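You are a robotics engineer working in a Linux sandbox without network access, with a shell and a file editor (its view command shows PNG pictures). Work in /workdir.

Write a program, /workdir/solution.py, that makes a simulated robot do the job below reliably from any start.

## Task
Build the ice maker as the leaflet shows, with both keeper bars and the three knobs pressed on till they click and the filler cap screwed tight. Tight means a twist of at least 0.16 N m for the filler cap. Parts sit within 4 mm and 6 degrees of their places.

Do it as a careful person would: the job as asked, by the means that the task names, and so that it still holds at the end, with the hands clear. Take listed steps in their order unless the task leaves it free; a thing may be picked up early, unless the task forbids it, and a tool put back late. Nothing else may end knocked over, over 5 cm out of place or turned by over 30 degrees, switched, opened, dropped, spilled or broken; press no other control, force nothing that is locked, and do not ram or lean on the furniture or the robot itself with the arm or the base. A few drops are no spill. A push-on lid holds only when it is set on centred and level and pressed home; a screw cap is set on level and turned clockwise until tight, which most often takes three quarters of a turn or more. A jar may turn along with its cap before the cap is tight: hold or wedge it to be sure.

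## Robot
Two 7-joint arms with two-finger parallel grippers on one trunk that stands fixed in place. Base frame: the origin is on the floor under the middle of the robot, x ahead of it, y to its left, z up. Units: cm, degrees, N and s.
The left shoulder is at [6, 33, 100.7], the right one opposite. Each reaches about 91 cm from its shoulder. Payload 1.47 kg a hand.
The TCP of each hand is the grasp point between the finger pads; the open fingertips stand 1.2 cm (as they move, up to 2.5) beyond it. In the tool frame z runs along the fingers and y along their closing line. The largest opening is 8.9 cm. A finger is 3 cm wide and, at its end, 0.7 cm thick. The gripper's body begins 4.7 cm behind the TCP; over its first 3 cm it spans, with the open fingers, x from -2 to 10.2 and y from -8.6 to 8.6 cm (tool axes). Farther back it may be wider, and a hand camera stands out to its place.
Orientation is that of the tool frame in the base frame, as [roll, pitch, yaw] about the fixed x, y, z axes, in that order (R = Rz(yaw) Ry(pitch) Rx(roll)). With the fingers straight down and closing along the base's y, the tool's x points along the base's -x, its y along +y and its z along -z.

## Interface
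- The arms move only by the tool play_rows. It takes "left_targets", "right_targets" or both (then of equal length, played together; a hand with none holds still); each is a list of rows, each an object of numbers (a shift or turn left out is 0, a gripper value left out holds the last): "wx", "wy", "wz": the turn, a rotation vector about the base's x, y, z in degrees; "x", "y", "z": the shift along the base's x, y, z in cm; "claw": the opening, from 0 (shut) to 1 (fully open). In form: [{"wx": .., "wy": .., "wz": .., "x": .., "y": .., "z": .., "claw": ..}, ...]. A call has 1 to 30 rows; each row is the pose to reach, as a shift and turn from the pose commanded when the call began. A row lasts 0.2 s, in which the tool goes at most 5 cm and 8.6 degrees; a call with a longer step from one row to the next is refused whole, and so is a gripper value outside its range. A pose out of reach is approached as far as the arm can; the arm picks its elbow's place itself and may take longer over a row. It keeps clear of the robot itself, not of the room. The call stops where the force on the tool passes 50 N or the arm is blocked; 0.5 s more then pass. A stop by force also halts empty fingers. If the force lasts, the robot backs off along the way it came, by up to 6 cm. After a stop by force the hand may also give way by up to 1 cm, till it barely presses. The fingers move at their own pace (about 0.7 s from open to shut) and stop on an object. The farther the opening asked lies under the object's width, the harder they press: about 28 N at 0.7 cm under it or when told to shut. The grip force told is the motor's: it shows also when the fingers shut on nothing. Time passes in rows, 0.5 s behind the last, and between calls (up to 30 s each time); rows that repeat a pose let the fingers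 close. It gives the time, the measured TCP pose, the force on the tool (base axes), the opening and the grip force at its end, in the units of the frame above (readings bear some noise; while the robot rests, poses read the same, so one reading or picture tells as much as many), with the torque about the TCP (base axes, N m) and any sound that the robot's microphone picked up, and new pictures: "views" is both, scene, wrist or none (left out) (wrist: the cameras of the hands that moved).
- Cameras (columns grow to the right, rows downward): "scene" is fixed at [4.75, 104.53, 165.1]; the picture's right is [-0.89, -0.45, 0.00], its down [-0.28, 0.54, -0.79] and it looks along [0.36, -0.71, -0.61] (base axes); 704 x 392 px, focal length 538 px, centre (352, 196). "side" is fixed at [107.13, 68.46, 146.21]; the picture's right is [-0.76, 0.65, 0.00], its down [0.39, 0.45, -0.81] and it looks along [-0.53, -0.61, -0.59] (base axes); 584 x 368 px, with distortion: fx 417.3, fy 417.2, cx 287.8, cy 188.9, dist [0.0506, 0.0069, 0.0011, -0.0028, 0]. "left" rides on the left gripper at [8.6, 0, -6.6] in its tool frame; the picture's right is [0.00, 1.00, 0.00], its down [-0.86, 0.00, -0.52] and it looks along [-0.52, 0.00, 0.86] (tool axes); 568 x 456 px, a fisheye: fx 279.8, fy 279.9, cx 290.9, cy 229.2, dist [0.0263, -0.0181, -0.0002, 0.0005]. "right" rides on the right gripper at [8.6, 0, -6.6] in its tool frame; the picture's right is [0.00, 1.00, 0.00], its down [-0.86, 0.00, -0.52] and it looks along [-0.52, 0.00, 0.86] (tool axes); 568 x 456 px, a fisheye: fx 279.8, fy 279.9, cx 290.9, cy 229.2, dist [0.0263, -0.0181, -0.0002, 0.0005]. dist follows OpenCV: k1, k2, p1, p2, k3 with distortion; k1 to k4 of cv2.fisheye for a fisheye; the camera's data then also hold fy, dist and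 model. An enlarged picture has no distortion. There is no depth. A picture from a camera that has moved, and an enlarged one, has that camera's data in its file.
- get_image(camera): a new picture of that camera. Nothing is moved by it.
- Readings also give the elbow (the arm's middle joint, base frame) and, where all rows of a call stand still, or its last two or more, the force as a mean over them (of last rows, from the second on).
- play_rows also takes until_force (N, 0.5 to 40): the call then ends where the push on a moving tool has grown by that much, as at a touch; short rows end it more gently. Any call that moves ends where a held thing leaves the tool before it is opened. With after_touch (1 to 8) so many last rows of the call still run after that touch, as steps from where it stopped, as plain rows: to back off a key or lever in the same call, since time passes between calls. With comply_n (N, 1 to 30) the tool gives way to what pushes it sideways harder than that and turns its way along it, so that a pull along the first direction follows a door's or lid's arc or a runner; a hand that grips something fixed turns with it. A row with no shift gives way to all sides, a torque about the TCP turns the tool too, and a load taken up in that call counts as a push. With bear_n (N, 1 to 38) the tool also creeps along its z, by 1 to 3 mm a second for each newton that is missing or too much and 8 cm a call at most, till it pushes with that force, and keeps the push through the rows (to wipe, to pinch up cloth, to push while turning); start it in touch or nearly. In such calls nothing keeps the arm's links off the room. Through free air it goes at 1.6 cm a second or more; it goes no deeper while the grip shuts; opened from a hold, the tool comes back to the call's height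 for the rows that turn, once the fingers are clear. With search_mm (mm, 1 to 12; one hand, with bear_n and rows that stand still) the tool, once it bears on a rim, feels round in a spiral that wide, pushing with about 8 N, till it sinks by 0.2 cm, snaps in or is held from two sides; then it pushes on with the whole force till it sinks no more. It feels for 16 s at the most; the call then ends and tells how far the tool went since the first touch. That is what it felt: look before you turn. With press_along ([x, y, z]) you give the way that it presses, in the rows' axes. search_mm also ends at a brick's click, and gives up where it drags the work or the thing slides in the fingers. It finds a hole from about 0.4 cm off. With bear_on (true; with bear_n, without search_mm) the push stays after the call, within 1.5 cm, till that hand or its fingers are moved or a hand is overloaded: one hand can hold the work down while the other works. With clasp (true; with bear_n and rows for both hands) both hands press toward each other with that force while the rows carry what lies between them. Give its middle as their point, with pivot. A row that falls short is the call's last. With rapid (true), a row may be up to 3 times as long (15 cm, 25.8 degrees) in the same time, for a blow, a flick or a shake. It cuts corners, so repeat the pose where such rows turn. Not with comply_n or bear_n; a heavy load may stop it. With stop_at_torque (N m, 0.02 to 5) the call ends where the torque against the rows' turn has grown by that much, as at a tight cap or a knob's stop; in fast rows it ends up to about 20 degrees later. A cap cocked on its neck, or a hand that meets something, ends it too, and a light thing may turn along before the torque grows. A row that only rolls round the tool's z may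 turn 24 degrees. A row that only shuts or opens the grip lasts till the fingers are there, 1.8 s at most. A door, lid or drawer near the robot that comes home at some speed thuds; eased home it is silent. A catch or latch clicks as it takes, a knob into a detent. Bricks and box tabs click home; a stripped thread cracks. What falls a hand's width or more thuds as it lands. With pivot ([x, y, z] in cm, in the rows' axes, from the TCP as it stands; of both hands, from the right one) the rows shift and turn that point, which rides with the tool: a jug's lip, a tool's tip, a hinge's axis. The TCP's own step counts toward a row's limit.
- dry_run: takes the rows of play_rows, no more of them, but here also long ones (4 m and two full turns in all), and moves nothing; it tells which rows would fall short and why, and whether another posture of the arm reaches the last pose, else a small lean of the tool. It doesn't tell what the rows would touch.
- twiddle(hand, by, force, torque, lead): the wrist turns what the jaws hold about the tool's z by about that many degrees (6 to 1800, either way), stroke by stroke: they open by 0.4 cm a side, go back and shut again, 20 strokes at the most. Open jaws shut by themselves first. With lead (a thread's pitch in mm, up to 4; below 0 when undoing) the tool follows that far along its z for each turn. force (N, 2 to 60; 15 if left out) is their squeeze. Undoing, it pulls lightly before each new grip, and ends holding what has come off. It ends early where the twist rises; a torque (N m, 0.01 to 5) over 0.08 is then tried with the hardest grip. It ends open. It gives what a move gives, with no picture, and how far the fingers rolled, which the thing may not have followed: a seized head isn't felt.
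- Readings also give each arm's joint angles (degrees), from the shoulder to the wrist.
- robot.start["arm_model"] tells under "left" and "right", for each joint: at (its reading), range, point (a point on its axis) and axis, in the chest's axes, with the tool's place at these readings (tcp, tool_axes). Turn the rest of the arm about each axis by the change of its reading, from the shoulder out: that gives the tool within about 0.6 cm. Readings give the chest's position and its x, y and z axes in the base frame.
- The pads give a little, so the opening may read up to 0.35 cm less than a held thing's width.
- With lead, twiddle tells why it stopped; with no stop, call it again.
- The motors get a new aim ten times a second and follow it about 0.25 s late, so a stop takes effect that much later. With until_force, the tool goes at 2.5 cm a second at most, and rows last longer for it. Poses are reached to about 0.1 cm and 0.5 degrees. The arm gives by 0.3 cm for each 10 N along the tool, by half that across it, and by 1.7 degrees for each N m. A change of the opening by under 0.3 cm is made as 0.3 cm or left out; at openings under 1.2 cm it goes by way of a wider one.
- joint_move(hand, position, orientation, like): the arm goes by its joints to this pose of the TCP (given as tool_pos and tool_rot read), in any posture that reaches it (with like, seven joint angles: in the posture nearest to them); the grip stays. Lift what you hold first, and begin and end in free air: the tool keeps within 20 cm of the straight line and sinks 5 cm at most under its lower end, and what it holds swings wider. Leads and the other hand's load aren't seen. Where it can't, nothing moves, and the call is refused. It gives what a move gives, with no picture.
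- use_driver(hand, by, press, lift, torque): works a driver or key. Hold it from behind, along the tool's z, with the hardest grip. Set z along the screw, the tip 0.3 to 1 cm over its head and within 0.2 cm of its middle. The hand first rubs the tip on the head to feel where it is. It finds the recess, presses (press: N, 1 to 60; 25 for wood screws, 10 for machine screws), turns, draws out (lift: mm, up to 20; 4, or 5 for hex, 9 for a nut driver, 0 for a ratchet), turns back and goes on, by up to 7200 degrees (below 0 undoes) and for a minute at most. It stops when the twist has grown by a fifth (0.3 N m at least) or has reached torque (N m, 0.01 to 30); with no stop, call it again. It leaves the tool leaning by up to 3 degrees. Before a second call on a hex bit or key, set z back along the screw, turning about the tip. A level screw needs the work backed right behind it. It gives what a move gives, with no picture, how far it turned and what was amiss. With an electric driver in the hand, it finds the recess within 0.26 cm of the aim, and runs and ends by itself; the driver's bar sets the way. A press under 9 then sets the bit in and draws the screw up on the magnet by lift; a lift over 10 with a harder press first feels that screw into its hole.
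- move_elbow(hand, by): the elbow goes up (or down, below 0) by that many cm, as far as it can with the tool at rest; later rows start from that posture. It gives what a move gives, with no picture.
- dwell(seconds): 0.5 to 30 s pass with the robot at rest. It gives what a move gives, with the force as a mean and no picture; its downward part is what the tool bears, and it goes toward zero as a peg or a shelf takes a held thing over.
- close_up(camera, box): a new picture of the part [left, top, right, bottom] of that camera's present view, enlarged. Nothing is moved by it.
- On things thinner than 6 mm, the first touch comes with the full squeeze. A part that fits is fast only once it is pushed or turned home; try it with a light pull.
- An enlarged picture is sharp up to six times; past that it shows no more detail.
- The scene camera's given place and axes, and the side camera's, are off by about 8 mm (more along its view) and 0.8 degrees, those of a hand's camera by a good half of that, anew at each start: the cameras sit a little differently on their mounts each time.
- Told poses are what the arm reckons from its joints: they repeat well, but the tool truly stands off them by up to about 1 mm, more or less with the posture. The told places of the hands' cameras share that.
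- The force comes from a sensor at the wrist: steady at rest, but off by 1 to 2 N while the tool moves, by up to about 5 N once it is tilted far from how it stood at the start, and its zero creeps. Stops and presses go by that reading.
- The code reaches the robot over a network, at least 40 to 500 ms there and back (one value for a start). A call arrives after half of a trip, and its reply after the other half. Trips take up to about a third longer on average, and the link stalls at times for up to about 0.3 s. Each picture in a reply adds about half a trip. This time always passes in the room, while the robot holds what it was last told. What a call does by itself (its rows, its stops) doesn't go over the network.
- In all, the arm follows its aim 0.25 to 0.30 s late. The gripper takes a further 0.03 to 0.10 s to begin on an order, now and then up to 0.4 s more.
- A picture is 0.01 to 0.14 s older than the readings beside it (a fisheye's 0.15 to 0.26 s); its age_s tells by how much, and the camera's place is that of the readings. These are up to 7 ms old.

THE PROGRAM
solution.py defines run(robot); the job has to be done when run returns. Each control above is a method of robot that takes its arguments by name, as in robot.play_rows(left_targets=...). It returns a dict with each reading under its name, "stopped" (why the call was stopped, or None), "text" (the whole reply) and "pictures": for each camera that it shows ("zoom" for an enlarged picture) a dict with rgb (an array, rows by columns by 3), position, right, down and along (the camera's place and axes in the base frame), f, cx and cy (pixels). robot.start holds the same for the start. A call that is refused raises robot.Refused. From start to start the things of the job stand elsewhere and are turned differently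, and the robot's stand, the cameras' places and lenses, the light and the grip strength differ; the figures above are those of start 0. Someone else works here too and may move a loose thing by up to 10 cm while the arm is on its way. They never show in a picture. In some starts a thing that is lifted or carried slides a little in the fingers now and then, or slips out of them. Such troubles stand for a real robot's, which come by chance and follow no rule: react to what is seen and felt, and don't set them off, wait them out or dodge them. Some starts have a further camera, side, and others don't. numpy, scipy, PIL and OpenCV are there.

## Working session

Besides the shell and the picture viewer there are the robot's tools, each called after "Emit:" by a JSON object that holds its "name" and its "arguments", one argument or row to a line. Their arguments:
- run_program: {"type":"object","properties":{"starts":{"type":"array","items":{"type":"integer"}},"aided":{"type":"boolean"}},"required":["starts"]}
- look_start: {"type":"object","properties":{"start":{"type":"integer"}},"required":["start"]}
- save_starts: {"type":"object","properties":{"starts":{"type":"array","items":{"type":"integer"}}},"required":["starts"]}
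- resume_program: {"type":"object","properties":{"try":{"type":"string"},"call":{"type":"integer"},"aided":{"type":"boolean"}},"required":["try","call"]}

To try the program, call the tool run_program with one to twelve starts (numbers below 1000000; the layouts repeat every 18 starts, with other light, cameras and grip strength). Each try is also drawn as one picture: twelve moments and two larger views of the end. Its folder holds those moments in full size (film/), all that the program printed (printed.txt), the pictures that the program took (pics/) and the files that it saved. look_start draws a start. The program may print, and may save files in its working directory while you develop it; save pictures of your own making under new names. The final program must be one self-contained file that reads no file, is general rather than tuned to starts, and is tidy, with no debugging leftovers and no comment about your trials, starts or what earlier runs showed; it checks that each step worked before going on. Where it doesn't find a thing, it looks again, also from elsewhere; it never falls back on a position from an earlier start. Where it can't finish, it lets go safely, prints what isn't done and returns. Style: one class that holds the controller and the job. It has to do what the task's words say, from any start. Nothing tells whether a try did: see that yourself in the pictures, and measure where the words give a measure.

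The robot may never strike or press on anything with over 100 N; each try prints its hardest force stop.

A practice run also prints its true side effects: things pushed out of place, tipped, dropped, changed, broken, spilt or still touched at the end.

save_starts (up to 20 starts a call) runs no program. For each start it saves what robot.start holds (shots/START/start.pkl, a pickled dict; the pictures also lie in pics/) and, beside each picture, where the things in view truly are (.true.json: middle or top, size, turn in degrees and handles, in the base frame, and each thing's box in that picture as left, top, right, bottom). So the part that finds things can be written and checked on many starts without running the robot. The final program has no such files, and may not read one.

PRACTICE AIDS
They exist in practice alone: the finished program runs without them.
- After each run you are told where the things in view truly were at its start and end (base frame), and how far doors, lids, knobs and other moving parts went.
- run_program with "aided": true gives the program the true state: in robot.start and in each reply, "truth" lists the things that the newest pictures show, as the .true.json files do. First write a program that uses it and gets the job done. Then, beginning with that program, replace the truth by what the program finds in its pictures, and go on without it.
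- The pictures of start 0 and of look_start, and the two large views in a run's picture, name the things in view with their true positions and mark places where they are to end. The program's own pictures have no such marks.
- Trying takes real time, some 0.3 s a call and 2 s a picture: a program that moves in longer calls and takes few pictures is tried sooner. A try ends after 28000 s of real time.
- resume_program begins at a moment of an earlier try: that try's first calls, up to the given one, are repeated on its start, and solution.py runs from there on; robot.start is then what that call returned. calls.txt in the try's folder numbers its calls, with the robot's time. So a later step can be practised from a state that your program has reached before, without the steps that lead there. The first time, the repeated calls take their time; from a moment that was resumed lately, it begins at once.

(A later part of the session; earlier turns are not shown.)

```bash
cd /workdir && sed -n 1,430p p3_job.py
```

```text
# ---------------------------------------------------------------------------- the parts

def grips(place, headings, width, leans=(0, 12, 24)):
    """Tool poses in a part's axes. A lean adds reach and leaves the fingertips where they are."""
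    tip = fingertip(width)
    return [downward(vec(*place) + Z * (1.5 * np.sin(np.radians(lean)) - tip), heading, lean)
            @ pose(-tip * Z) for lean in leans for heading in headings]


def part(name, shape, hand, grips, opening, width, twins=(0,), rest=0.6, aim=(0, 0, 7), back=0):
    """`opening` and `width` are the jaws' before and in the grip, `twins` the yaws at which the
    part is the same, `rest` its origin's height where it lies. It is aimed from `aim` off its
    seat, and `back` farther from the camera, so that both show."""
    places = shape.edges[:, :3]
    middle = (places.min(0) + places.max(0)) / 2
    radius = (norm(places - middle, axis=1) + shape.edges[:, 6]).max()
    is_round = len(twins) > 2
    step = 360 if is_round else 3 if radius > 5 else 15
    return Record(name=name, shape=shape, hand=hand, grips=grips, opening=opening, width=width,
                  twins=twins, rest=rest, aim=vec(*aim), back=back, radius=radius,
                  is_round=is_round,
                  yaws=range(0, 360 // len(twins), step))


ANY_YAW = range(0, 360, 30)
FRAME = part("frame", frame_model(), "left",
             grips((0, 6.3, 8.7), (0, 180), 1.4) + grips((0, -6.3, 8.7), (0, 180), 1.4),
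             4.5, 1.4, rest=0)
DRAWER = part("drawer", drawer_model(), "left", grips((0, -7.15, 3.6), (0, 180), 1.7, (0, 12)),
              4.0, 1.68, aim=(0, -15.4, 0.9))
TRAY = part("tray", tray_model(), "right", grips((0, 0, 4.8), (270, 90), 0.4),
            2.5, 0.4, aim=(0, 0, 6), back=2)
BAR = part("keeper bar", bar_model(), "right", grips((0, 0, 2.75), (180,), 1.4),
           2.8, 1.4, (0, 180), aim=(0, 0, 3.6))
KNOB = part("knob", knob_model(), "right", grips((0, -0.4, 1.55), (270,), 2.7, (0,)),
            4.2, 2.68, rest=2.0, aim=(0, -3.6, 0))
COVER = part("cover", cover_model(), "left", grips((0, 0, 4.5), (270, 90), 4.2),
             6.5, 4.2, (0, 180), back=6)
STRAINER = part("strainer", strainer_model(), "right", grips((0, 0, 4.3), (210,), 1.0, (0,)),
                3.0, 1.0, ANY_YAW, back=4)
CAP = part("filler cap", cap_model(), "right", grips((0, 0, 2.9), (280,), 4.9, (0,)),
           7.5, 4.92, ANY_YAW, back=4)

COLUMNS = (6.6, 0, -6.6)
SEATS = {  # in the frame's axes
    DRAWER.name: [pose((0, 0, 0.5))],
    TRAY.name: [pose((x, 0, 6.55)) for x in COLUMNS],
    BAR.name: [pose((0, y, 9.2)) for y in (6.3, -6.3)],
    KNOB.name: [pose((x, -8.7, 8.33)) for x in COLUMNS],
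    COVER.name: [pose((0, 0, 10.2))],
    STRAINER.name: [pose((0, 0, 12.6))],
    CAP.name: [pose((0, 0, 13.15))],
}
FRAME_BULK = [box(-10.6, 10.6, -9.8, 7, 0, 12)]
TABLE_HEIGHT = 74.0
CAP_TORQUE = 0.25  # N m, with a margin over what counts as tight
CELL = 0.5  # of the map of the table

ARMS = {  # `swivel` keeps the elbow up and off the wall; `posture` starts the search for joints
    "left": Record(shoulder=vec(6, 33, 0), swivel=15, posture=(-50, 15, 50, 110, -10, 70, 0),
                   park=downward((42, 42, 104), 180)),
    "right": Record(shoulder=vec(6, -33, 0), swivel=28, posture=(-100, -28, 110, 110, 28, 65, 0),
                    park=downward((42, -30, 104), 180)),
}


def rectangle(x0, x1, y0, y1):
    """Points about a centimetre apart that fill a rectangle on the table."""
    xs, ys = (np.linspace(a, b, round(b - a) + 1) for a, b in ((x0, x1), (y0, y1)))
    return vec(*[(x, y, 0) for x in xs for y in ys])


def extent(part, m):
    return carried(m, part.shape.edges[:, :3])


def away_from_camera(tool):
    return -unit(tool[:3, 0] * (1, 1, 0))


# ---------------------------------------------------------------------------- the job

class IceMakerJob:
    """Drives the two arms through the steps of the leaflet."""

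    def __init__(self, robot):
        self.robot = robot
        self.state = robot.start
        self.mounts = dict.fromkeys(ARMS, CAMERA_MOUNT)
        self.table = TABLE_HEIGHT
        self.wood = None  # the blueness below which a pixel shows the table
        self.grid = table_grid((55, 5), 50, self.table, CELL)
        self.seen = np.zeros(self.grid.shape[:2], bool)
        self.bare = self.seen.copy()
        self.edge = None  # x of the table's near edge
        self.frame = None
        self.built = []  # (part, seat)
        self.loose = []  # records of part, pose and score
        self.held = None  # record of part, pose in the tool, and where it was taken
        self.way_out = None  # (hand, tool pose) to go back to after a setback

    # ------------------------------------------------------------------------ kinematics

    def tool(self, hand):
        m = pose(self.state[f"{hand}_tool_pos"])
        m[:3, :3] = Rotation.from_euler("xyz", self.state[f"{hand}_tool_rot"], True).as_matrix()
        return m

    def opening(self, hand):
        return self.state[f"{hand}_gripper_width"]

    def chain(self, hand, angles):
        """The joints' places and axes, and the tool's pose, at these joint angles."""
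        arm = self.robot.start["arm_model"][hand]
        m, places, axes = pose(self.state["chest position"]), [], []
        for at, point, axis, angle in zip(arm["at"], arm["point"], arm["axis"], angles):
            places.append(carried(m, point))
            axes.append(m[:3, :3] @ axis)
            m = m @ pose(point, unit(vec(*axis)) * (angle - at)) @ pose(-vec(*point))
        tool = pose(arm["tcp"])
        tool[:3, :3] = np.transpose(arm["tool_axes"])
        return np.array(places), np.array(axes), m @ tool

    def joints_for(self, hand, goal):
        """Joint angles that reach a tool pose with some room to spare, or None."""
        angles = vec(*ARMS[hand].posture)
        for _ in range(60):
            places, axes, tool = self.chain(hand, angles)
            turn = turn_of(goal @ inv(tool))
            if abs(turn @ axes[6]) > 20:
                angles[6] += turn @ axes[6]
                continue
            miss = np.r_[goal[:3, 3] - tool[:3, 3], 30 * np.radians(turn),
                         10 * (np.radians(ARMS[hand].swivel) - swivel(places))]
            if abs(miss).max() < 0.05:
                return self.best_branch(hand, angles)
            nudged = [places + 1e-4 * np.cross(axis, places - place) * (np.arange(7) > j)[:, None]
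                      for j, (place, axis) in enumerate(zip(places, axes))]
            jacobian = np.r_[np.cross(axes, tool[:3, 3] - places).T, 30 * axes.T,
                             [[1e5 * (swivel(p) - swivel(places)) for p in nudged]]]
            step = np.degrees(np.linalg.solve(jacobian.T @ jacobian + 0.5 * np.eye(7),
                                              jacobian.T @ miss))
            angles += step * min(1, 15 / abs(step).max())
        return None

    def best_branch(self, hand, angles):
        """Of the two ways that the shoulder gives one posture, the one farther from its stops."""
        low, high = np.transpose(self.robot.start["arm_model"][hand]["range"])
        twin = angles * (1, -1, 1, 1, 1, 1, 1) + (180, 0, 180, 0, 0, 0, 0)
        angles = min(((a + 180) % 360 - 180 for a in (angles, twin)), key=lambda a: norm(a[:3]))
        usable = (angles > low + 6).all() and (angles < high - 6).all() and angles[3] > 22
        return angles if usable else None

    def reaches(self, hand, *goals):
        return all(self.joints_for(hand, goal) is not None for goal in goals)

    def within_reach(self, hand, goal):
        """The pose, drawn toward the shoulder as far as needed, and the joint angles for it."""
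        inward = unit((ARMS[hand].shoulder - goal[:3, 3]) * (1, 1, 0))
        for distance in range(0, 20, 2):
            angles = self.joints_for(hand, shifted(goal, inward * distance))
            if angles is not None:
                return shifted(goal, inward * distance), angles
        raise RuntimeError("out of reach")

    # ------------------------------------------------------------------------ motion

    def move(self, hand, *goals, pace=3.0, spin=6.5, rest=1, opening=None, **options):
        """Goes straight through these tool poses; tells whether something stopped it.

        `pace` and `spin` are the longest shift and turn of a row; `rest` rows stand at the end.
        """
        path, last = [], self.tool(hand)
        for goal in goals:
            distance, angle = gap(last, goal)
            n = int(max(distance / pace, angle / spin)) + 1
            path += [between(last, goal, k / n) for k in range(1, n + 1)]
            last = goal
        path += [last] * rest
        while path:
            start, rows = self.tool(hand), []
            while path and len(rows) < 30 and gap(start, path[0])[1] < 170:
                m = path.pop(0)
                step = np.r_[m[:3, 3] - start[:3, 3], turn_of(m @ inv(start))]
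                rows.append(dict(zip(("x", "y", "z", "wx", "wy", "wz"), step.tolist())))
            if opening is not None:
                rows[0]["claw"] = opening / FULL_OPENING
            self.state = self.robot.play_rows(**{f"{hand}_targets": rows}, **options)
            if self.state["stopped"]:
                return True
            distance, angle = gap(self.tool(hand), m)
            if (distance > 1 or angle > 5) and "bear_n" not in options:
                raise RuntimeError("the arm fell short")
        return False

    def go(self, hand, *goals, **options):
        """A move that must arrive."""
        if self.move(hand, *goals, **options):
            raise RuntimeError(self.state["stopped"])

    def settle(self, hand, goal):
        for _ in range(3):
            distance, angle = gap(self.tool(hand), goal)
            if distance > 0.04 or angle > 0.25:
                self.go(hand, goal)

    def set_opening(self, hand, opening):
        self.state = self.robot.play_rows(**{f"{hand}_targets": [{"claw": opening / FULL_OPENING}]})

    def fly(self, hand, goal, opening=None):
        """Takes the empty hand to a pose: straight if near, else through the free air above."""
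        distance, angle = gap(self.tool(hand), goal)
        if distance > 8 or angle > 30:
            ceiling = self.table + 24
            if self.tool(hand)[2, 3] < ceiling - 1:
                start = self.tool(hand)
                self.move(hand, shifted(start, Z * min(6, ceiling - start[2, 3])),
                          self.within_reach(hand, raised_to(start, ceiling))[0], pace=4, rest=0)
            above, angles = self.within_reach(hand, raised_to(goal, ceiling))
            self.state = self.robot.joint_move(
                hand=hand, position=above[:3, 3].tolist(), like=angles.tolist(),
                orientation=Rotation.from_matrix(above[:3, :3]).as_euler("xyz", True).tolist())
        self.go(hand, goal, pace=4, opening=opening)

    def park(self, hand):
        if gap(self.tool(hand), ARMS[hand].park)[0] > 2:
            self.fly(hand, ARMS[hand].park)

    def heard_click(self):
        return any(line.startswith("heard") and ("snap" in line or "click" in line)
                   for line in self.state["text"].splitlines())

    # ------------------------------------------------------------------------ looking

    def look(self, hand, points, margin):
        """An enlarged picture from the hand's camera that takes in these points and a margin."""
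        lens = self.robot.start["pictures"][hand]
        tool = self.tool(hand)
        rays = carried(inv(tool @ self.mounts[hand]), points)
        depths = np.maximum(rays[:, 2:], 3)
        low = np.maximum(((rays[:, :2] - margin) / depths).min(0), (-1.3, -1.3))
        high = np.minimum(((rays[:, :2] + margin) / depths).max(0), (1.3, 0.7))
        low, high = np.minimum(low, high - 0.35), np.maximum(high, low + 0.35)
        flat = np.dstack(np.meshgrid(*np.linspace(low, high, 5).T))
        off_axis = norm(flat, axis=2, keepdims=True) + 1e-9
        pixels = (lens["cx"], lens["cy"]) + lens["f"] * flat * np.arctan(off_axis) / off_axis
        corners = vec(pixels[:, 0, 0].max(), pixels[0, :, 1].max(),
                      pixels[:, -1, 0].min(), pixels[-1, :, 1].min())
        corners = corners.clip(0, lens["rgb"].shape[1::-1] * 2)
        reply = self.robot.close_up(camera=hand, box=corners.astype(int).tolist())
        return make_view(reply["pictures"]["zoom"], tool, self.mounts[hand], self.opening(hand))

    def overview(self, hand, x, y, height=44):
        """A wide picture from above a place on the table."""
        self.park("left" if hand == "right" else "right")
        tool = downward((x, y, self.table + height), 180, 20) @ pose(-CAMERA_MOUNT[:3, 3])
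        self.fly(hand, self.within_reach(hand, tool)[0], FULL_OPENING)
        return self.look(hand, [(x, y, self.table)], 0.62 * height)

    def hover(self, part, at, grasp):
        """A close picture of a part, from above the pose in which it is gripped."""
        self.fly(part.hand, shifted(grasp, 7 * Z + 3 * away_from_camera(grasp)), part.opening)
        return self.look(part.hand, extent(part, at), 2)

    def assembly(self):
        return joined([(FRAME.shape, np.eye(4))]
                      + [(p.shape, seat) for p, seat in self.built if p is not DRAWER])

    def in_the_way(self):
        return [] if self.frame is None else [(self.assembly(), self.frame)]

    def measure(self, view, part, guess, others=()):
        """The best fit of a part that lies about at the guess, if it is a plausible one."""
        yaws = {KNOB.name: range(0, 360, 45), TRAY.name: (0, 180)}.get(part.name, (0,))
        turn = 15 if part is KNOB else 3
        best = best_of(fit(view, part.shape, spun(levelled(guess), yaw),
                           (0.5, 0.5, 0.4, 0.3, 0.3, turn), others) for yaw in yaws)
        if best and part is not FRAME and part is not KNOB:
            tilt = 10 if part.is_round else 3
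            start = spun(guess, yaw_of(best.pose) - yaw_of(guess))
            tilted = fit(view, part.shape, start, (0.5, 0.5, 0.4, tilt, tilt, turn), others)
            if tilted and tilted.score > best.score + 0.04:
                best = tilted
        if best and best.agreement > 0.5 and (best.tint > 0.55 or part is DRAWER):
            return best
        return None

    def spot(self, view, part, count):
        """Records of the likeliest parts of a kind that lie anywhere in a picture."""
        height, width = view.image.shape[:2]
        ray = view.camera[:3, :3] @ np.r_[(vec(width, height) / 2 - view.centre) / view.f, 1]
        depth = (self.table - view.camera[2, 3]) / ray[2]
        centre, radius = view.camera[:3, 3] + ray * depth, min(36, 0.6 * depth * width / view.f)
        others = [] if part is FRAME else self.in_the_way()
        guesses = scan(view, part.shape, pose(Z * (self.table + part.rest)), centre, radius,
                       part.yaws, count + 3)
        fits = filter(None, (self.measure(view, part, guess, others) for guess in guesses))
        return distinct([Record(part=part, pose=found.pose, score=found.score + (found.key or 0) / 10)
                         for found in fits])[:count]

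    def missing(self, part):
        return len(SEATS[part.name]) - sum(p is part for p, _ in self.built)

    def take_note(self, view, part):
        """Adds what a picture shows of a kind of part to the list of loose things."""
        count = self.missing(part)
        known = [thing for thing in self.loose if thing.part is part]
        self.loose = [thing for thing in self.loose if thing.part is not part] \
            + distinct(known + self.spot(view, part, count))[:count]

    def sweep(self, hand, near):
        """Wide pictures of the whole bench, beginning near a place."""
        yield self.overview(hand, *near[:2], height=32)
        ys = (-28, -12, 4) if hand == "right" else (6, 24, 42)
        places = [vec(self.edge + x, y) for x in (10, 26) for y in ys]
        for place in sorted(places, key=lambda place: norm(place - near[:2])):
            yield self.overview(hand, *place, height=36)

    def track(self, view, others=(), spread=0.5):
        """Updates the frame's pose from a picture; tells whether it showed where expected."""
        found = fit(view, self.assembly(), self.frame, (spread, spread, 0.04, 0.1, 0.1, 4 * spread),
                    others)
        if not found or found.agreement < 0.55 or found.count < 60:
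            return False
        self.frame = levelled(found.pose, self.table)
        return True

    def find_frame(self, hand):
        """Looks for the frame, with all that is in it, round its last place."""
        last = self.frame
        for view in self.sweep(hand, last[:3, 3]):
            yaws = yaw_of(last) + np.arange(-87, 90, 3)
            for self.frame in [last, *scan(view, self.assembly(), pose(Z * self.table),
                                           last[:2, 3], 25, yaws, 3)]:
                if self.track(view) and self.track(view):
                    return
        self.frame = last
        raise RuntimeError("the frame is not to be seen")

    def calibrate(self, hand, angles):
        """Finds how the camera sits on the hand, from views of the frame at these (heading, lean).

        This also gives the frame's pose and the table's height. Returns the views.
        """
        shots = []
        for heading, lean in angles:
            target = carried(self.frame, 6 * Z)
            tool = downward(target, heading, lean) @ pose(-CAMERA_MOUNT[:3, 3])
            tool = shifted(tool, -26 * (tool @ CAMERA_MOUNT)[:3, 2])
            self.fly(hand, self.within_reach(hand, tool)[0], FULL_OPENING)
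            view = self.look(hand, extent(FRAME, self.frame), 1.5)
            found = fit(view, FRAME.shape, self.frame, (0.7, 0.7, 0.6, 1, 1, 2))
            if found and found.agreement > 0.6:
                shots.append((view, found))
        if len(shots) < 3:
            raise RuntimeError("too few views of the frame")
        table_doubt = 0.3 if self.table == TABLE_HEIGHT else 0.03

        def misses(values):
            error, frame = pose(values[:3], values[3:6]), pose(values[6:9], Z * values[9])
            rows = [values[:6] / 0.5, [(values[8] - self.table) / table_doubt]]
            for view, found in shots:
                m = view.camera @ inv(error) @ inv(view.camera) @ frame
                miss = np.r_[m[:3, 3] - found.pose[:3, 3], turn_of(m @ inv(found.pose))]
                rows.append(np.linalg.cholesky(found.certainty).T @ miss)
            return np.concatenate(rows)

        best = least_squares(misses, np.r_[np.zeros(6), self.frame[:3, 3], yaw_of(self.frame)])
        if best.cost > 40 * len(shots):
            raise RuntimeError("the views of the frame disagree")
        self.mounts[hand] = self.mounts[hand] @ pose(best.x[:3], best.x[3:6])
        self.frame, self.table = pose(best.x[6:9], Z * best.x[9]), best.x[8]
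        return [view for view, _ in shots]

    # ------------------------------------------------------------------------ the table

    def shows_table(self, view, points):
        return blueness(sample(view.image, project(view, points)[None])[0]) < self.wood

    def chart(self, view):
        """Enters in the map where a picture shows bare table."""
        points = self.grid.reshape(-1, 3)
        seen = in_sight(view, points, [(FRAME.shape.solids, self.frame, 0.8)])
        bare = blueness(sample(view.image, project(view, self.grid))) < self.wood
        self.seen |= seen.reshape(bare.shape)
        self.bare |= seen.reshape(bare.shape) & bare

    def covered(self, m, hx, hy):
        """The cells of the map under a rectangle of these half sizes."""
        return (abs(carried(inv(m), self.grid)[..., :2]) < (hx, hy)).all(2)

    def room_map(self, bare):
        """For each cell the distance to the nearest obstacle; below zero within one."""
        free = cv2.medianBlur((bare | (self.grid[..., 0] < self.edge + 1.5)).astype(np.uint8), 3)
        outside, inside = (cv2.distanceTransform(cells, cv2.DIST_L2, 3) for cells in (free, 1 - free))
        return CELL * (outside - inside)

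    def room_at(self, room, points):
        cells = np.round((points[..., :2] - self.grid[0, 0, :2]) / CELL).astype(int)
        cells = cells.clip(0, len(room) - 1)
        return room[cells[..., 1], cells[..., 0]].min(-1)

    def free_place(self, yaw, wish, front):
        """A pose for the frame on bare table near a wished place, with room `front` cm ahead."""
        drawers = [self.covered(thing.pose, 11, 9) for thing in self.loose if thing.part is DRAWER]
        taken = np.any([np.zeros_like(self.bare), *drawers], axis=0)
        now, later = self.room_map(self.bare & ~taken), self.room_map(self.bare | taken)
        best, places = None, vec(*wish, self.table) + rectangle(-2, 14, -16, 16)
        for turn in (0, -8, 8, -16, 16):
            spin = pose(turn=Z * (yaw + turn))
            under = self.room_at(now, places[:, None] + carried(spin, rectangle(-10.6, 10.6, -7, 7)))
            ahead = self.room_at(later, places[:, None]
                                 + carried(spin, rectangle(-10.2, 10.2, -7 - front, -7)))
            cost = 20 * np.maximum(0, 1.5 - under) + 3 * np.maximum(0, 1.5 - ahead) \
                + abs(places[:, :2] - wish) @ (0.5, 0.1) + abs(turn) / 8
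            if best is None or cost.min() < best[0]:
                best = cost.min(), under[cost.argmin()], shifted(spin, places[cost.argmin()])
        if best[1] < 0.4:
            raise RuntimeError("no room for the frame")
        return best[2]

    def faces_right(self, views):
        """Whether the drawer opening is on the side it is taken to be: the table shows through."""
        flipped, votes = self.frame @ pose(turn=Z * 180), 0
        for view in views:
            for sign, m, other in ((1, self.frame, flipped), (-1, flipped, self.frame)):
                points = carried(m, rectangle(-8, 8, -11, -8))
                through = in_sight(view, points, [(FRAME.shape.solids, m, 0.4)]) \
                    & hidden(carried(inv(other), points), carried(inv(other), view.camera[:3, 3]),
                             FRAME.shape.solids[1:2], 0)
```

```bash
cd /workdir && sed -n 430,850p p3_job.py
```

```text
                             FRAME.shape.solids[1:2], 0)
                votes += sign * (self.shows_table(view, points) - 0.3)[through].sum()
        return votes >= 0

    def survey(self):
        """Finds the frame, the free table round it and the loose parts."""
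        views = []
        for x, y in ((52, 8), (62, 0), (44, 16), (56, 28), (48, -10)):
            views.append(self.overview("left", x, y))
            frames = self.spot(views[-1], FRAME, 1)
            if frames and frames[0].score > 1:
                break
        else:
            raise RuntimeError("the frame is not to be seen")
        self.frame = levelled(frames[0].pose, self.table)
        self.wood = 0.62 * np.percentile(blueness(views[0].image), 15)
        self.chart(views[0])
        self.edge = self.grid[0, np.argmax(self.bare.sum(0) > 16), 0]
        views.append(self.overview("left", self.edge + 16, self.frame[1, 3] - 14))
        views.append(self.overview("left", self.edge + 22, 34))
        for view in views:
            self.chart(view)
        self.bare |= ~self.seen & self.covered(self.frame, 18, 14) | self.covered(self.frame, 11.6, 8)
        if not self.faces_right(views):
            self.frame = self.frame @ pose(turn=Z * 180)
        for kind in (DRAWER, COVER):
            self.take_note(views[-1], kind)

    # ------------------------------------------------------------------------ handling

    def plan_grip(self, part, lying, goal):
        """The part's pose (of those that are alike) and a grip that reaches both it and the goal."""
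        obstacles = [(thing.part.shape.solids, thing.pose) for thing in self.loose]
        if part is not FRAME and norm((lying - self.frame)[:2, 3]) > 11:
            obstacles.append((FRAME_BULK, self.frame))
        outline = hand_outline(part.opening, part.width)
        shoulder = ARMS[part.hand].shoulder
        options = []
        for start in (lying @ pose(turn=Z * yaw) for yaw in part.twins):
            for grip in part.grips:
                room = min([clearance(carried(inv(m) @ start @ grip, outline), solids)
                            for solids, m in obstacles] + [0.8])
                twist = sum(angle_between(m[:2, 0], (m[:3, 3] - shoulder)[:2])
                            for m in (start @ grip, goal @ grip))
                options.append((twist / 100 + angle_between(grip[:3, 2], -Z) / 8 - 6 * room,
                                start, grip))
        for _, start, grip in sorted(options, key=lambda option: option[0]):
            if self.reaches(part.hand, *(shifted(m @ grip, Z * 7) for m in (start, goal))):
                return start, grip
        raise RuntimeError("no grip reaches")

    def examine(self, part, guess, goal):
        """Measures a loose part from close by. Returns its pose and the grip, or None."""
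        lying, grip = self.plan_grip(part, guess, goal)
        for _ in range(3):
            grasp = lying @ grip
            view = self.hover(part, lying, grasp)
            found = self.measure(view, part, lying, [] if part is FRAME else self.in_the_way())
            if not found or found.agreement < 0.6 or (found.key is not None and found.key < 0.4):
                return None
            lying, grip = self.plan_grip(part, found.pose, goal)
            distance, angle = gap(grasp, lying @ grip)
            if distance < 2.5 and angle < 35:
                break
        return lying, grip

    def locate(self, part, goal, near):
        """Finds a loose part: where it was noted, or else by looking round, first near a place."""
        views = None
        while True:
            known = [thing for thing in self.loose if thing.part is part]
            if known:
                thing = min(known, key=lambda t: norm((t.pose - self.frame)[:2, 3]) - 30 * t.score)
                self.loose = [other for other in self.loose if other is not thing]
                found = self.examine(part, thing.pose, goal)
                if found:
                    return found
                near = thing.pose[:3, 3]
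                if views is not None:
                    continue
            views = views or self.sweep(part.hand, near)
            view = next(views, None)
            if view is None:
                raise RuntimeError("it is not to be seen")
            self.take_note(view, part)

    def grasp(self, part, lying, grip):
        hand, goal = part.hand, lying @ grip
        above = goal @ pose(-5 * Z)
        self.fly(hand, above, part.opening)
        self.way_out = hand, above
        self.go(hand, goal, until_force=5)
        self.set_opening(hand, 0)
        if abs(self.opening(hand) - part.width) > 0.3:
            raise RuntimeError("the grip missed")
        self.held = Record(part=part, pose=inv(self.tool(hand)) @ lying, source=lying)
        self.way_out = None

    def holds(self):
        return self.held is not None and \
            abs(self.opening(self.held.part.hand) - self.held.part.width) < 0.3

    def held_pose(self):
        return self.tool(self.held.part.hand) @ self.held.pose

    def move_held(self, goal, **options):
        """Moves the held part straight to a pose; tells whether something stopped it."""
        stopped = self.move(self.held.part.hand, goal @ inv(self.held.pose), **options)
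        if not self.holds():
            raise RuntimeError("it slipped out")
        return stopped

    def carry(self, goal, height):
        """Lifts the held part to this height and takes it over the goal, turning the way that
        the wrist allows."""
        hand, to_tool = self.held.part.hand, inv(self.held.pose)
        start = raised_to(self.held_pose(), self.table + height)
        end, angles = self.within_reach(hand, raised_to(goal, self.table + height) @ to_tool)
        end = end @ self.held.pose
        spin = yaw_of(end @ inv(start))
        wrist_axis = self.chain(hand, angles)[1][6]
        roll = (angles[6] - self.state[f"{hand}_joint angles"][6]) * np.sign(wrist_axis[2])
        spin += 360 * round((roll - spin) / 360)
        shares = np.linspace(0, 1, 5 + int(abs(spin) / 20))
        path = [spun(between(start, spun(end, -spin), share), spin * share) @ to_tool
                for share in shares]
        path[0] = self.within_reach(hand, path[0])[0]
        for m in path[1:-1]:
            outward = (m[:3, 3] - ARMS[hand].shoulder) * (1, 1, 0)
            m[:3, 3] += unit(outward) * max(0, 32 - norm(outward))
        self.go(hand, *path, pace=2.5)

    def aim(self, seat):
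        """Holds the part just off its seat, with both measured in one picture."""
        part = self.held.part
        for _ in range(4):
            if self.move_held(self.aim_pose(seat), until_force=6):
                raise RuntimeError("something is in the way")
            self.way_out = part.hand, self.tool(part.hand)
            both = np.r_[extent(part, self.held_pose()), extent(part, self.frame @ seat)]
            view = self.look(part.hand, both, 2 if part.radius > 10 else 4.5)
            self.measure_held(view)
            if not self.track(view, [(part.shape, self.held_pose())]):
                raise RuntimeError("the frame is not where it was")
            distance, angle = gap(self.held_pose(), self.aim_pose(seat))
            if distance < 0.7 and angle < 3:
                return
        raise RuntimeError("the aim does not settle")

    def aim_pose(self, seat):
        part, m = self.held.part, self.frame @ seat
        shift = part.back * away_from_camera(m @ inv(self.held.pose))
        if part is BAR:
            shift = (self.frame - m)[:3, 3] * (0.4, 0.4, 0)
        return shifted(m @ pose(part.aim), shift)

    def measure_held(self, view):
        """Updates how the held part sits between the pads, along which it can slide and turn."""
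        part = self.held.part
        best = None
        for scale in (1, 3):
            spread = (0.2 * scale, 0.04, 0.2 * scale, 1, 3 * scale, 0.6)
            found = fit(view, part.shape, self.held_pose(), spread, axes=view.tool @ pose(2 * Z))
            if found and (best is None or found.score > best.score + 0.05):
                best = found
        if best is None or best.agreement < 0.5:
            raise RuntimeError("it does not sit in the fingers as it should")
        self.held.pose = inv(view.tool) @ best.pose

    def lower(self, goal, force=4):
        """Lets the held part down on a pose; returns how far above it the part came to rest."""
        self.settle(self.held.part.hand, shifted(goal, Z * 2.2) @ inv(self.held.pose))
        self.move_held(shifted(goal, -0.4 * Z), pace=0.25, until_force=force)
        return (self.held_pose() - goal)[2, 3]

    def bear(self, force, rows, **options):
        """Presses on with the held part; tells whether it clicked."""
        self.move(self.held.part.hand, rest=rows, bear_n=force, **options)
        return self.heard_click()

    def let_go(self):
        part, self.held, self.way_out = self.held.part, None, None
        self.set_opening(part.hand, part.opening)
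        self.move(part.hand, self.tool(part.hand) @ pose(-4 * Z), rest=0)

    def put_back(self):
        held = self.held
        self.carry(held.source, 14)
        self.move_held(shifted(held.source, 5 * Z))
        self.move_held(shifted(held.source, -1.0 * Z), pace=0.5, until_force=4)
        self.let_go()
        self.loose.append(Record(part=held.part, pose=held.source, score=1))

    def recover(self, hand, keep):
        """Backs off after a setback. A part still held is put back unless it is to be kept."""
        if not self.holds():
            self.held = None
            self.set_opening(hand, min(FULL_OPENING, self.opening(hand) + 1.5))
        if self.way_out:
            self.move(*self.way_out, pace=1)
        self.way_out = None
        if self.held and not keep:
            self.put_back()

    def attempts(self, hand, what, step, count=5):
        """Tries a step until it goes through."""
        for attempt in range(count):
            try:
                return step()
            except (RuntimeError, self.robot.Refused) as trouble:
                print(f"{what}: {trouble}")
                self.recover(hand, keep=attempt % 2 == 0 and attempt < count - 1)
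                if not self.held:
                    self.find_frame(hand)
        raise RuntimeError(f"{what} failed {count} times")

    def check_seat(self, part, seat, grip):
        """Looks whether a part that was let go sits in its place; if not, notes it as loose."""
        view = self.hover(part, self.frame @ seat, self.frame @ seat @ grip)
        before = self.assembly()
        self.built.append((part, seat))
        self.track(view)
        found = fit(view, part.shape, self.frame @ seat, (0.25, 0.25, 0.25, 3, 3, 2),
                    [(before, self.frame)])
        if found and found.agreement > 0.5:
            distance, angle = gap(found.pose, self.frame @ seat)
            if distance < 0.28 and angle < (3 if part.radius > 5 else 5):
                return
            self.loose.append(Record(part=part, pose=found.pose, score=2))
        self.built.pop()
        raise RuntimeError("it does not sit in its place")

    def install(self, part, seat, insert):
        """Fetches a part, has `insert` put it in its seat, and checks it."""
        near = vec(self.edge + 20, -20 if part.hand == "right" else 35)

        def step():
            if not self.held:
                self.grasp(part, *self.locate(part, self.frame @ seat @ pose(part.aim), near))
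            goal = self.aim_pose(seat)
            self.carry(goal, 14 if part is not KNOB else 9)
            self.aim(seat)
            grip = inv(self.held.pose)
            insert(seat)
            if part is not DRAWER:
                self.check_seat(part, seat, grip)

        self.attempts(part.hand, part.name, step)

    # ------------------------------------------------------------------------ the steps

    def move_frame(self, goal):
        """Lifts the frame by a rail and sets it down at the goal."""
        def step():
            if not self.held:
                found = self.examine(FRAME, self.frame, goal)
                if not found:
                    raise RuntimeError("it is not where it was")
                self.frame = found[0]
                self.grasp(FRAME, *found)
            room = self.room_map(self.bare)
            swept = [carried(between(self.frame, goal, share), rectangle(-10.6, 10.6, -8, 7))
                     for share in np.linspace(0, 1, 12)]
            turns_far = gap(self.frame, goal)[1] > 120
            self.carry(goal, 1.5 if self.room_at(room, np.concatenate(swept)) > 0.5
                       and not turns_far else 6)
            self.frame = levelled(self.held_pose(), self.table)
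            self.lower(goal, 5)
            self.frame = goal
            self.let_go()

        self.attempts("left", "moving the frame", step)

    def stand_frame_for_drawer(self):
        """Turns the frame's opening toward the robot, with room for the drawer in front of it."""
        for _ in range(3):
            self.move_frame(self.free_place(-90, (max(55, self.edge + 20), 8), 14))
            views = self.attempts("left", "calibrating", lambda: self.calibrate(
                "left", ((180, 31), (270, 5), (90, 45), (20, 0))))
            if self.faces_right(views):
                return
            self.frame = self.frame @ pose(turn=Z * 180)
        raise RuntimeError("the frame's opening is not to be seen")

    def insert_drawer(self, seat):
        """Leads the drawer in as far as the hand can follow it."""
        self.settle("left", self.frame @ seat @ pose((0, -14.4, 0.25)) @ inv(self.held.pose))
        self.move_held(self.frame @ seat @ pose((0, -9.5, 0.25)), pace=0.5, until_force=5)
        self.move_held(self.frame @ seat @ pose((0, -9.5, -0.3)), pace=0.2, until_force=3)
        self.let_go()

    def push_drawer_home(self):
        """Pushes with the open fingers beside the handle until the drawer is seen to be home."""
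        seat = SEATS[DRAWER.name][0]

        def pusher(depth):
            return self.frame @ downward((0, -8.7 - depth, 3.3), 270, 35)

        for _ in range(4):
            self.fly("left", shifted(pusher(9), 13 * Z), FULL_OPENING)
            view = self.look("left", np.r_[extent(FRAME, self.frame),
                                           extent(DRAWER, self.frame @ pose(-10 * Y))], 1)
            if not self.track(view, spread=1.2):
                raise RuntimeError("the frame is not where it was")
            fits = [fit(view, DRAWER.shape, self.frame @ pose(-depth * Y) @ seat,
                        (0.2, 0.8, 0.2, 2, 0.5, 1.5), self.in_the_way(), self.frame @ pose(-depth * Y))
                    for depth in (0, 2.5, 5, 7.5, 10)]
            found = max(filter(None, fits), key=lambda f: f.score + (f.key or 0), default=None)
            if not found or found.agreement < 0.5:
                raise RuntimeError("the drawer is not to be seen in the frame")
            depth = -(inv(self.frame) @ found.pose)[1, 3]
            if depth < 0.15:
                return
            self.go("left", shifted(pusher(depth + 2), 5 * Z))
            self.go("left", pusher(depth + 2), until_force=5)
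            self.move("left", pusher(-0.6), pace=0.4, rest=3, until_force=6)
            self.go("left", pusher(2.5), shifted(pusher(3), 6 * Z))
        raise RuntimeError("the drawer does not go home")

    def stand_frame_for_parts(self):
        """Turns the frame's front to the right, so that one hand can back what the other presses."""
        self.move_frame(self.free_place(0, (self.edge + 14, -4), 7.5))
        self.park("left")
        self.attempts("right", "calibrating", lambda: self.calibrate(
            "right", ((180, 31), (90, 5), (270, 45), (270, 0))))
        view = self.overview("right", self.edge + 22, -22)
        for kind in (TRAY, BAR, KNOB, STRAINER, CAP):
            self.take_note(view, kind)

    def insert_tray(self, seat):
        if self.lower(self.frame @ seat) > 0.12:
            self.bear(8, 6, search_mm=3, press_along=[0, 0, -1])
        if (self.held_pose() - self.frame @ seat)[2, 3] > 0.4:
            raise RuntimeError("the shafts missed their slots")
        self.let_go()

    def insert_bar(self, seat):
        if self.lower(self.frame @ seat) > 0.45:
            raise RuntimeError("the holes missed the pegs")
        if not self.heard_click() and not self.bear(35, 12, press_along=[0, 0, -1]):
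            raise RuntimeError("no click")
        self.let_go()

    def insert_knob(self, seat):
        """Presses a knob on while the left hand backs the frame."""
        inward = self.frame[:3, 1]
        brace = self.frame @ downward((0.9 * seat[0, 3], 9.3, 9.2), 270, -20)
        self.fly("left", shifted(brace, 2.5 * inward), 4)
        self.move("left", brace, pace=0.5, until_force=3)
        try:
            self.settle("right", self.frame @ seat @ pose(-2.2 * Y) @ inv(self.held.pose))
            self.move_held(self.frame @ seat @ pose(0.5 * Y), pace=0.25, until_force=5)
            if (inv(self.frame @ seat) @ self.held_pose())[1, 3] < -1.1:
                raise RuntimeError("the bore missed the shaft")
            if not (self.heard_click() or any(self.bear(force, 8, press_along=inward.tolist())
                                              for force in (22, 30, 37))):
                raise RuntimeError("no click")
            self.let_go()
        finally:
            self.move("left", shifted(brace, 3 * inward))

    def insert_resting(self, seat):
        """Sets down a part that only lies in its seat."""
        if self.lower(self.frame @ seat) > 0.4:
            raise RuntimeError("it rests too high")
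        self.let_go()

    def insert_cap(self, seat):
        """Sets the cap on and turns it down in strokes, pressing so that the frame stays."""
        if self.lower(self.frame @ seat) > 1.1:
            raise RuntimeError("it rests too high")
        start = self.tool("right")
        for _ in range(8):
            tool = self.tool("right")
            stopped = self.move("right", spun(tool, -140), spin=5, bear_n=12,
                                stop_at_torque=CAP_TORQUE)
            if stopped:
                break
            self.set_opening("right", 6.5)
            self.go("right", pose(self.tool("right")[:3, 3] - start[:3, 3]) @ start, spin=20)
            self.set_opening("right", 0)
        else:
            raise RuntimeError("it does not get tight")
        self.let_go()

    def build(self):
        self.survey()
        self.stand_frame_for_drawer()
        self.install(DRAWER, SEATS[DRAWER.name][0], self.insert_drawer)
        self.attempts("left", "pushing the drawer", self.push_drawer_home)
        self.built.append((DRAWER, SEATS[DRAWER.name][0]))
        self.stand_frame_for_parts()
        for kind, insert in ((TRAY, self.insert_tray), (BAR, self.insert_bar),
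                             (KNOB, self.insert_knob), (COVER, self.insert_resting),
                             (STRAINER, self.insert_resting), (CAP, self.insert_cap)):
            self.park("left" if kind.hand == "right" else "right")
            for seat in SEATS[kind.name]:
                self.install(kind, seat, insert)

    def run(self):
        try:
            self.build()
        except (RuntimeError, self.robot.Refused) as trouble:
            print(f"Stopped: {trouble}")
        for hand in ARMS:
            self.park(hand)
        undone = [kind.name for kind in (DRAWER, TRAY, BAR, KNOB, COVER, STRAINER, CAP)
                  if self.missing(kind)]
        print("Not done: " + ", ".join(undone) if undone else "The ice maker is built.")


def run(robot):
    IceMakerJob(robot).run()
```

```bash
cd /workdir && cat dbg.py dev.py; ls runs shots | head -80
```

```text
# ======================= DEV ONLY =======================
import pickle, time, functools
LOG=[];PICS=[];CNT=[0]
NAMES={id(p.shape):p.name for p in (FRAME,DRAWER,TRAY,BAR,KNOB,COVER,STRAINER,CAP)}
def _r(a,n=2): return np.round(np.array(a,float),n).tolist()
def _overlay(view,items):
    im=view.image.clip(0,255).astype(np.uint8).copy()
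    for sh,m,others in items:
        i=visible_edges(view,sh,m,others)
        if not len(i): continue
        P,T=outline(sh.edges[i],m,view.camera[:3,3]);sl=max(1.1,.04/pixel_size(view,m));n,d,w=nearest_edges(view,P,T,round(2*sl))
        for p,dd,ww in zip(project(view,P),d,w): cv2.circle(im,(int(p[0]*16),int(p[1]*16)),10,(0,255,0) if abs(dd)<sl and ww>.08 else (255,0,0),-1,cv2.LINE_8,4)
    return im[...,::-1]
_fit=fit
def fit(view,shape,guess,spread,others=(),axes=None):
    f=_fit(view,shape,guess,spread,others,axes);name=NAMES.get(id(shape),'asm')
    if f:
        if not hasattr(view,'best'): view.best={}
        k=(name,tuple((f.pose[:2,3]//4).tolist())) if view.wide else name
        if k not in view.best or f.score>view.best[k][0].score: view.best[k]=(f,shape,others)
        if not view.wide and not QUIET[0]: _pf(name,f,guess,view)
    elif not view.wide and not QUIET[0]: print('    fit',name,'None')
    return f
QUIET=[0]
def _pf(name,f,guess,view):
    print('    fit#%d %s at %s %s moved %s %s a%.2f n%d t%.2f k%s s%.2f'%(view.n,name,_r(f.pose[:3,3]),_r(turn_of(f.pose),1),_r(f.pose[:3,3]-guess[:3,3]),_r(turn_of(f.pose@inv(guess)),1),f.agreement,f.count,f.tint,None if f.key is None else round(f.key,2),f.score))
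_mv=make_view
def make_view(picture,tool,mount,opening):
    v=_mv(picture,tool,mount,opening);CNT[0]+=1;v.n=CNT[0];v.wide=False;v.pic=picture;v.mount=mount;PICS.append(v);return v
class Proxy:
    def __init__(s,robot): s.r=robot;s.start=robot.start;s.Refused=robot.Refused;s.truth=None;s.n=0
    def __getattr__(s,name):
        def call(**kw):
            s.n+=1
            try: r=getattr(s.r,name)(**kw)
            except s.Refused as e:
                print('  REFUSED',name,str(e)[:300]);raise
            if name=='close_up': s.truth=r.get('truth');return r
            h=kw.get('hand') or ('left' if 'left_targets' in kw else 'right')
            extra=[l[:150] for l in r['text'].split('\n') if not l.startswith(('left_','right_','chest','t:')) and 'joints allow' not in l and 'stops so far' not in l]
            opt={k:v for k,v in kw.items() if k in('until_force','bear_n','search_mm','stop_at_torque')}
            print('   c%d %s %s %s %s F%s T%s w%.2f q%s e%s t%.0f %s %s'%(s.n,name[:5],h[0],_r(r[h+'_tool_pos']),_r(r[h+'_tool_rot'],1),_r(r[h+'_contact_force'],1),r[h+'_torque'],r[h+'_gripper_width'],[int(a) for a in r[h+'_joint angles']],[int(a) for a in r[h+'_elbow'][1:]],r['t'],opt or '',extra or '') if True else '')
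            return r
        return call
J=IceMakerJob
def wrap(name,after=None,quiet=False):
    f=getattr(J,name)
    @functools.wraps(f)
    def g(self,*a,**k):
        if not quiet: print('>',name,*[x.name if hasattr(x,'name') else _r(x[:3,3],1)+[round(yaw_of(x))] if isinstance(x,np.ndarray) and x.shape==(4,4) else '' for x in a])
        r=f(self,*a,**k)
        if after: after(self,r,*a)
        return r
    setattr(J,name,g)
for n in 'move_frame install aim examine find_frame put_back check_seat push_drawer_home recover'.split(): wrap(n)
def _ov(self,v,*a): v.wide=True
wrap('overview',_ov,True)
def _lk(self,v,*a):
    v.truth=self.robot.truth;v.hand=a[0];v.frame=self.frame;v.held=self.held and (self.held.part.name,self.held.pose.copy());v.built=[(p.name,s) for p,s in self.built]
    if v.truth and TRUTH: print('    truth#%d'%v.n,[(t['name'].split()[-1],t['centre'],t['yaw'],t['tilt']) for t in v.truth if 'centre' in t and norm(vec(*t['centre'])-np.mean(a[1],axis=0))<7 and 'board' not in t['name']])
wrap('look',_lk,True)
wrap('spot',lambda s,r,v,p,c: print('  spot#%d'%v.n,p.name,[(_r(t.pose[:3,3],1),round(yaw_of(t.pose)),round(float(t.score),2)) for t in r]),True)
wrap('calibrate',lambda s,r,h,a: print('  CAL',h,_r((inv(CAMERA_MOUNT)@s.mounts[h])[:3,3],3),_r(turn_of(inv(CAMERA_MOUNT)@s.mounts[h]),3),'frame',_r(s.frame[:3,3],3),round(yaw_of(s.frame),2)))
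def _sv(s,r): print('  edge',s.edge,'wood',s.wood,'frame',_r(s.frame[:3,3]),yaw_of(s.frame));cv2.imwrite('map.png',(s.bare*160+s.seen*80).astype(np.uint8).T[::-1,::-1])
wrap('survey',_sv)
wrap('faces_right',lambda s,r,v: print('  faces_right',r),True)
wrap('lower',lambda s,r,*a: print('  LOWER rest %.2f'%r,'rel',_r((inv(s.frame)@s.held_pose())[:3,3])),True)
wrap('bear',lambda s,r,*a: print('  BEAR',r,'rel',_r((inv(s.frame)@s.held_pose())[:3,3])),True)
wrap('measure_held',lambda s,r,v: print('  HELD',_r(s.held.pose[:3,3]),_r(turn_of(s.held.pose),1)),True)
_me=J.measure
def _measure(self,view,part,guess,others=()):
    QUIET[0]=1;r=_me(self,view,part,guess,others);QUIET[0]=0
    if not view.wide:
        if r: _pf(part.name,r,guess,view)
        elif part.name in getattr(view,'best',{}): print('    REJECTED',end='');_pf(part.name,view.best[part.name][0],guess,view)
    return r
J.measure=_measure
_ls=least_squares
def least_squares(*a,**k):
    r=_ls(*a,**k);print('  cal cost %.1f'%r.cost);return r
TRUTH=True
def run(robot):
    t=time.time();job=J(Proxy(robot))
    try: job.run()
    finally:
        for v in PICS:
            cv2.imwrite('f%03d.jpg'%v.n,_overlay(v,[(sh,f.pose,o) for f,sh,o in getattr(v,'best',{}).values() if not v.wide or f.agreement>.5]),[1,92])
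        pickle.dump([dict(n=v.n,pic=dict(v.pic,rgb=cv2.imencode('.png',v.pic['rgb'])[1]),tool=v.tool,mount=v.mount,opening=v.opening,truth=v.truth,hand=v.hand,frame=v.frame,held=v.held,built=v.built,best={k:f.pose for k,(f,_,_) in getattr(v,'best',{}).items()}) for v in PICS],open('views.pkl','wb'))
        print('real %.0f s, cpu %.0f s, pictures %d, calls %d'%(time.time()-t,time.process_time(),CNT[0],job.robot.n))
import pickle,time,sys
exec(open('/workdir/p1_geometry.py').read()+open('/workdir/p2_vision.py').read()+open('/workdir/p3_job.py').read())
np.set_printoptions(suppress=True,precision=3,linewidth=170)
P={p.name.split()[-1]:p for p in (FRAME,DRAWER,TRAY,BAR,KNOB,COVER,STRAINER,CAP)}
def overlay(view,items,others=(),k=1,r=.7):
    im=view.image.clip(0,255).astype(np.uint8).copy()
    if k!=1: im=cv2.resize(view.rgb,None,fx=k,fy=k,interpolation=cv2.INTER_CUBIC)
    for sh,m in items:
        i=visible_edges(view,sh,m,others)
        if not len(i): continue
        Q,T=outline(sh.edges[i],m,view.camera[:3,3]);sl=max(1.1,.04/pixel_size(view,m));n,d,w=nearest_edges(view,Q,T,round(2*sl))
        for p,dd,ww in zip((project(view,Q)+.5)*k-.5,d,w): cv2.circle(im,(int(p[0]*16),int(p[1]*16)),int(16*r),(0,255,0) if abs(dd)<sl and ww>.08 else (255,0,0),-1,cv2.LINE_8,4)
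    return im[...,::-1]
import glob
def views(run):
    V={}
    for l in pickle.load(open(glob.glob(f'/workdir/runs/{run}*')[0]+'/views.pkl','rb')):
        pic=dict(l['pic'],rgb=cv2.imdecode(l['pic']['rgb'],1));v=make_view(pic,l['tool'],l['mount'],l['opening']);v.rgb=pic['rgb']
        for k in 'n truth hand frame held built best mount'.split(): setattr(v,k,l[k])
        V[l['n']]=v
    return V
def oldviews(path,mounts=None):
    V=[]
    for l in pickle.load(open(path,'rb')):
        T=pose(l['pose'][0]);T[:3,:3]=l['pose'][1];m=CAMERA_MOUNT
        if mounts: m=m@pose(mounts[l['hand']][:3],mounts[l['hand']][3:])
        v=make_view(l['pic'],T,m,l['width']);v.truth=l['truth'];v.tag=l['tag'];v.hand=l['hand'];v.rgb=l['pic']['rgb'];V.append(v)
    return V
M1={'left':vec(0.022,0.148,-0.414,0.045,0.345,-0.224),'right':vec(0.17,0.118,0.067,0.345,0.073,-0.244)}
def show(f): return '%s %s a%.2f n%d t%.2f k%s s%.2f'%(f.pose[:3,3].round(2),turn_of(f.pose).round(1),f.agreement,f.count,f.tint,None if f.key is None else round(f.key,2),f.score) if f else 'None'
def boost(im):
    lo,hi=np.percentile(im,(1,99));return (np.clip((im-lo)/(hi-lo),0,1)**.7*255).astype(np.uint8)
runs:
002_start0
003_start1
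004_start1
005_start1
006_start1
007_start1
008_start1
009_start1
010_start1
011_start1
012_start1
013_start0
013_start10
013_start11
013_start12
013_start2
013_start3
013_start4
013_start5
013_start6
013_start7
013_start8
013_start9
014_start1
015_start1

shots:
0
1
10
11
12
13
14
15
16
17
2
3
4
5
6
7
8
9
```

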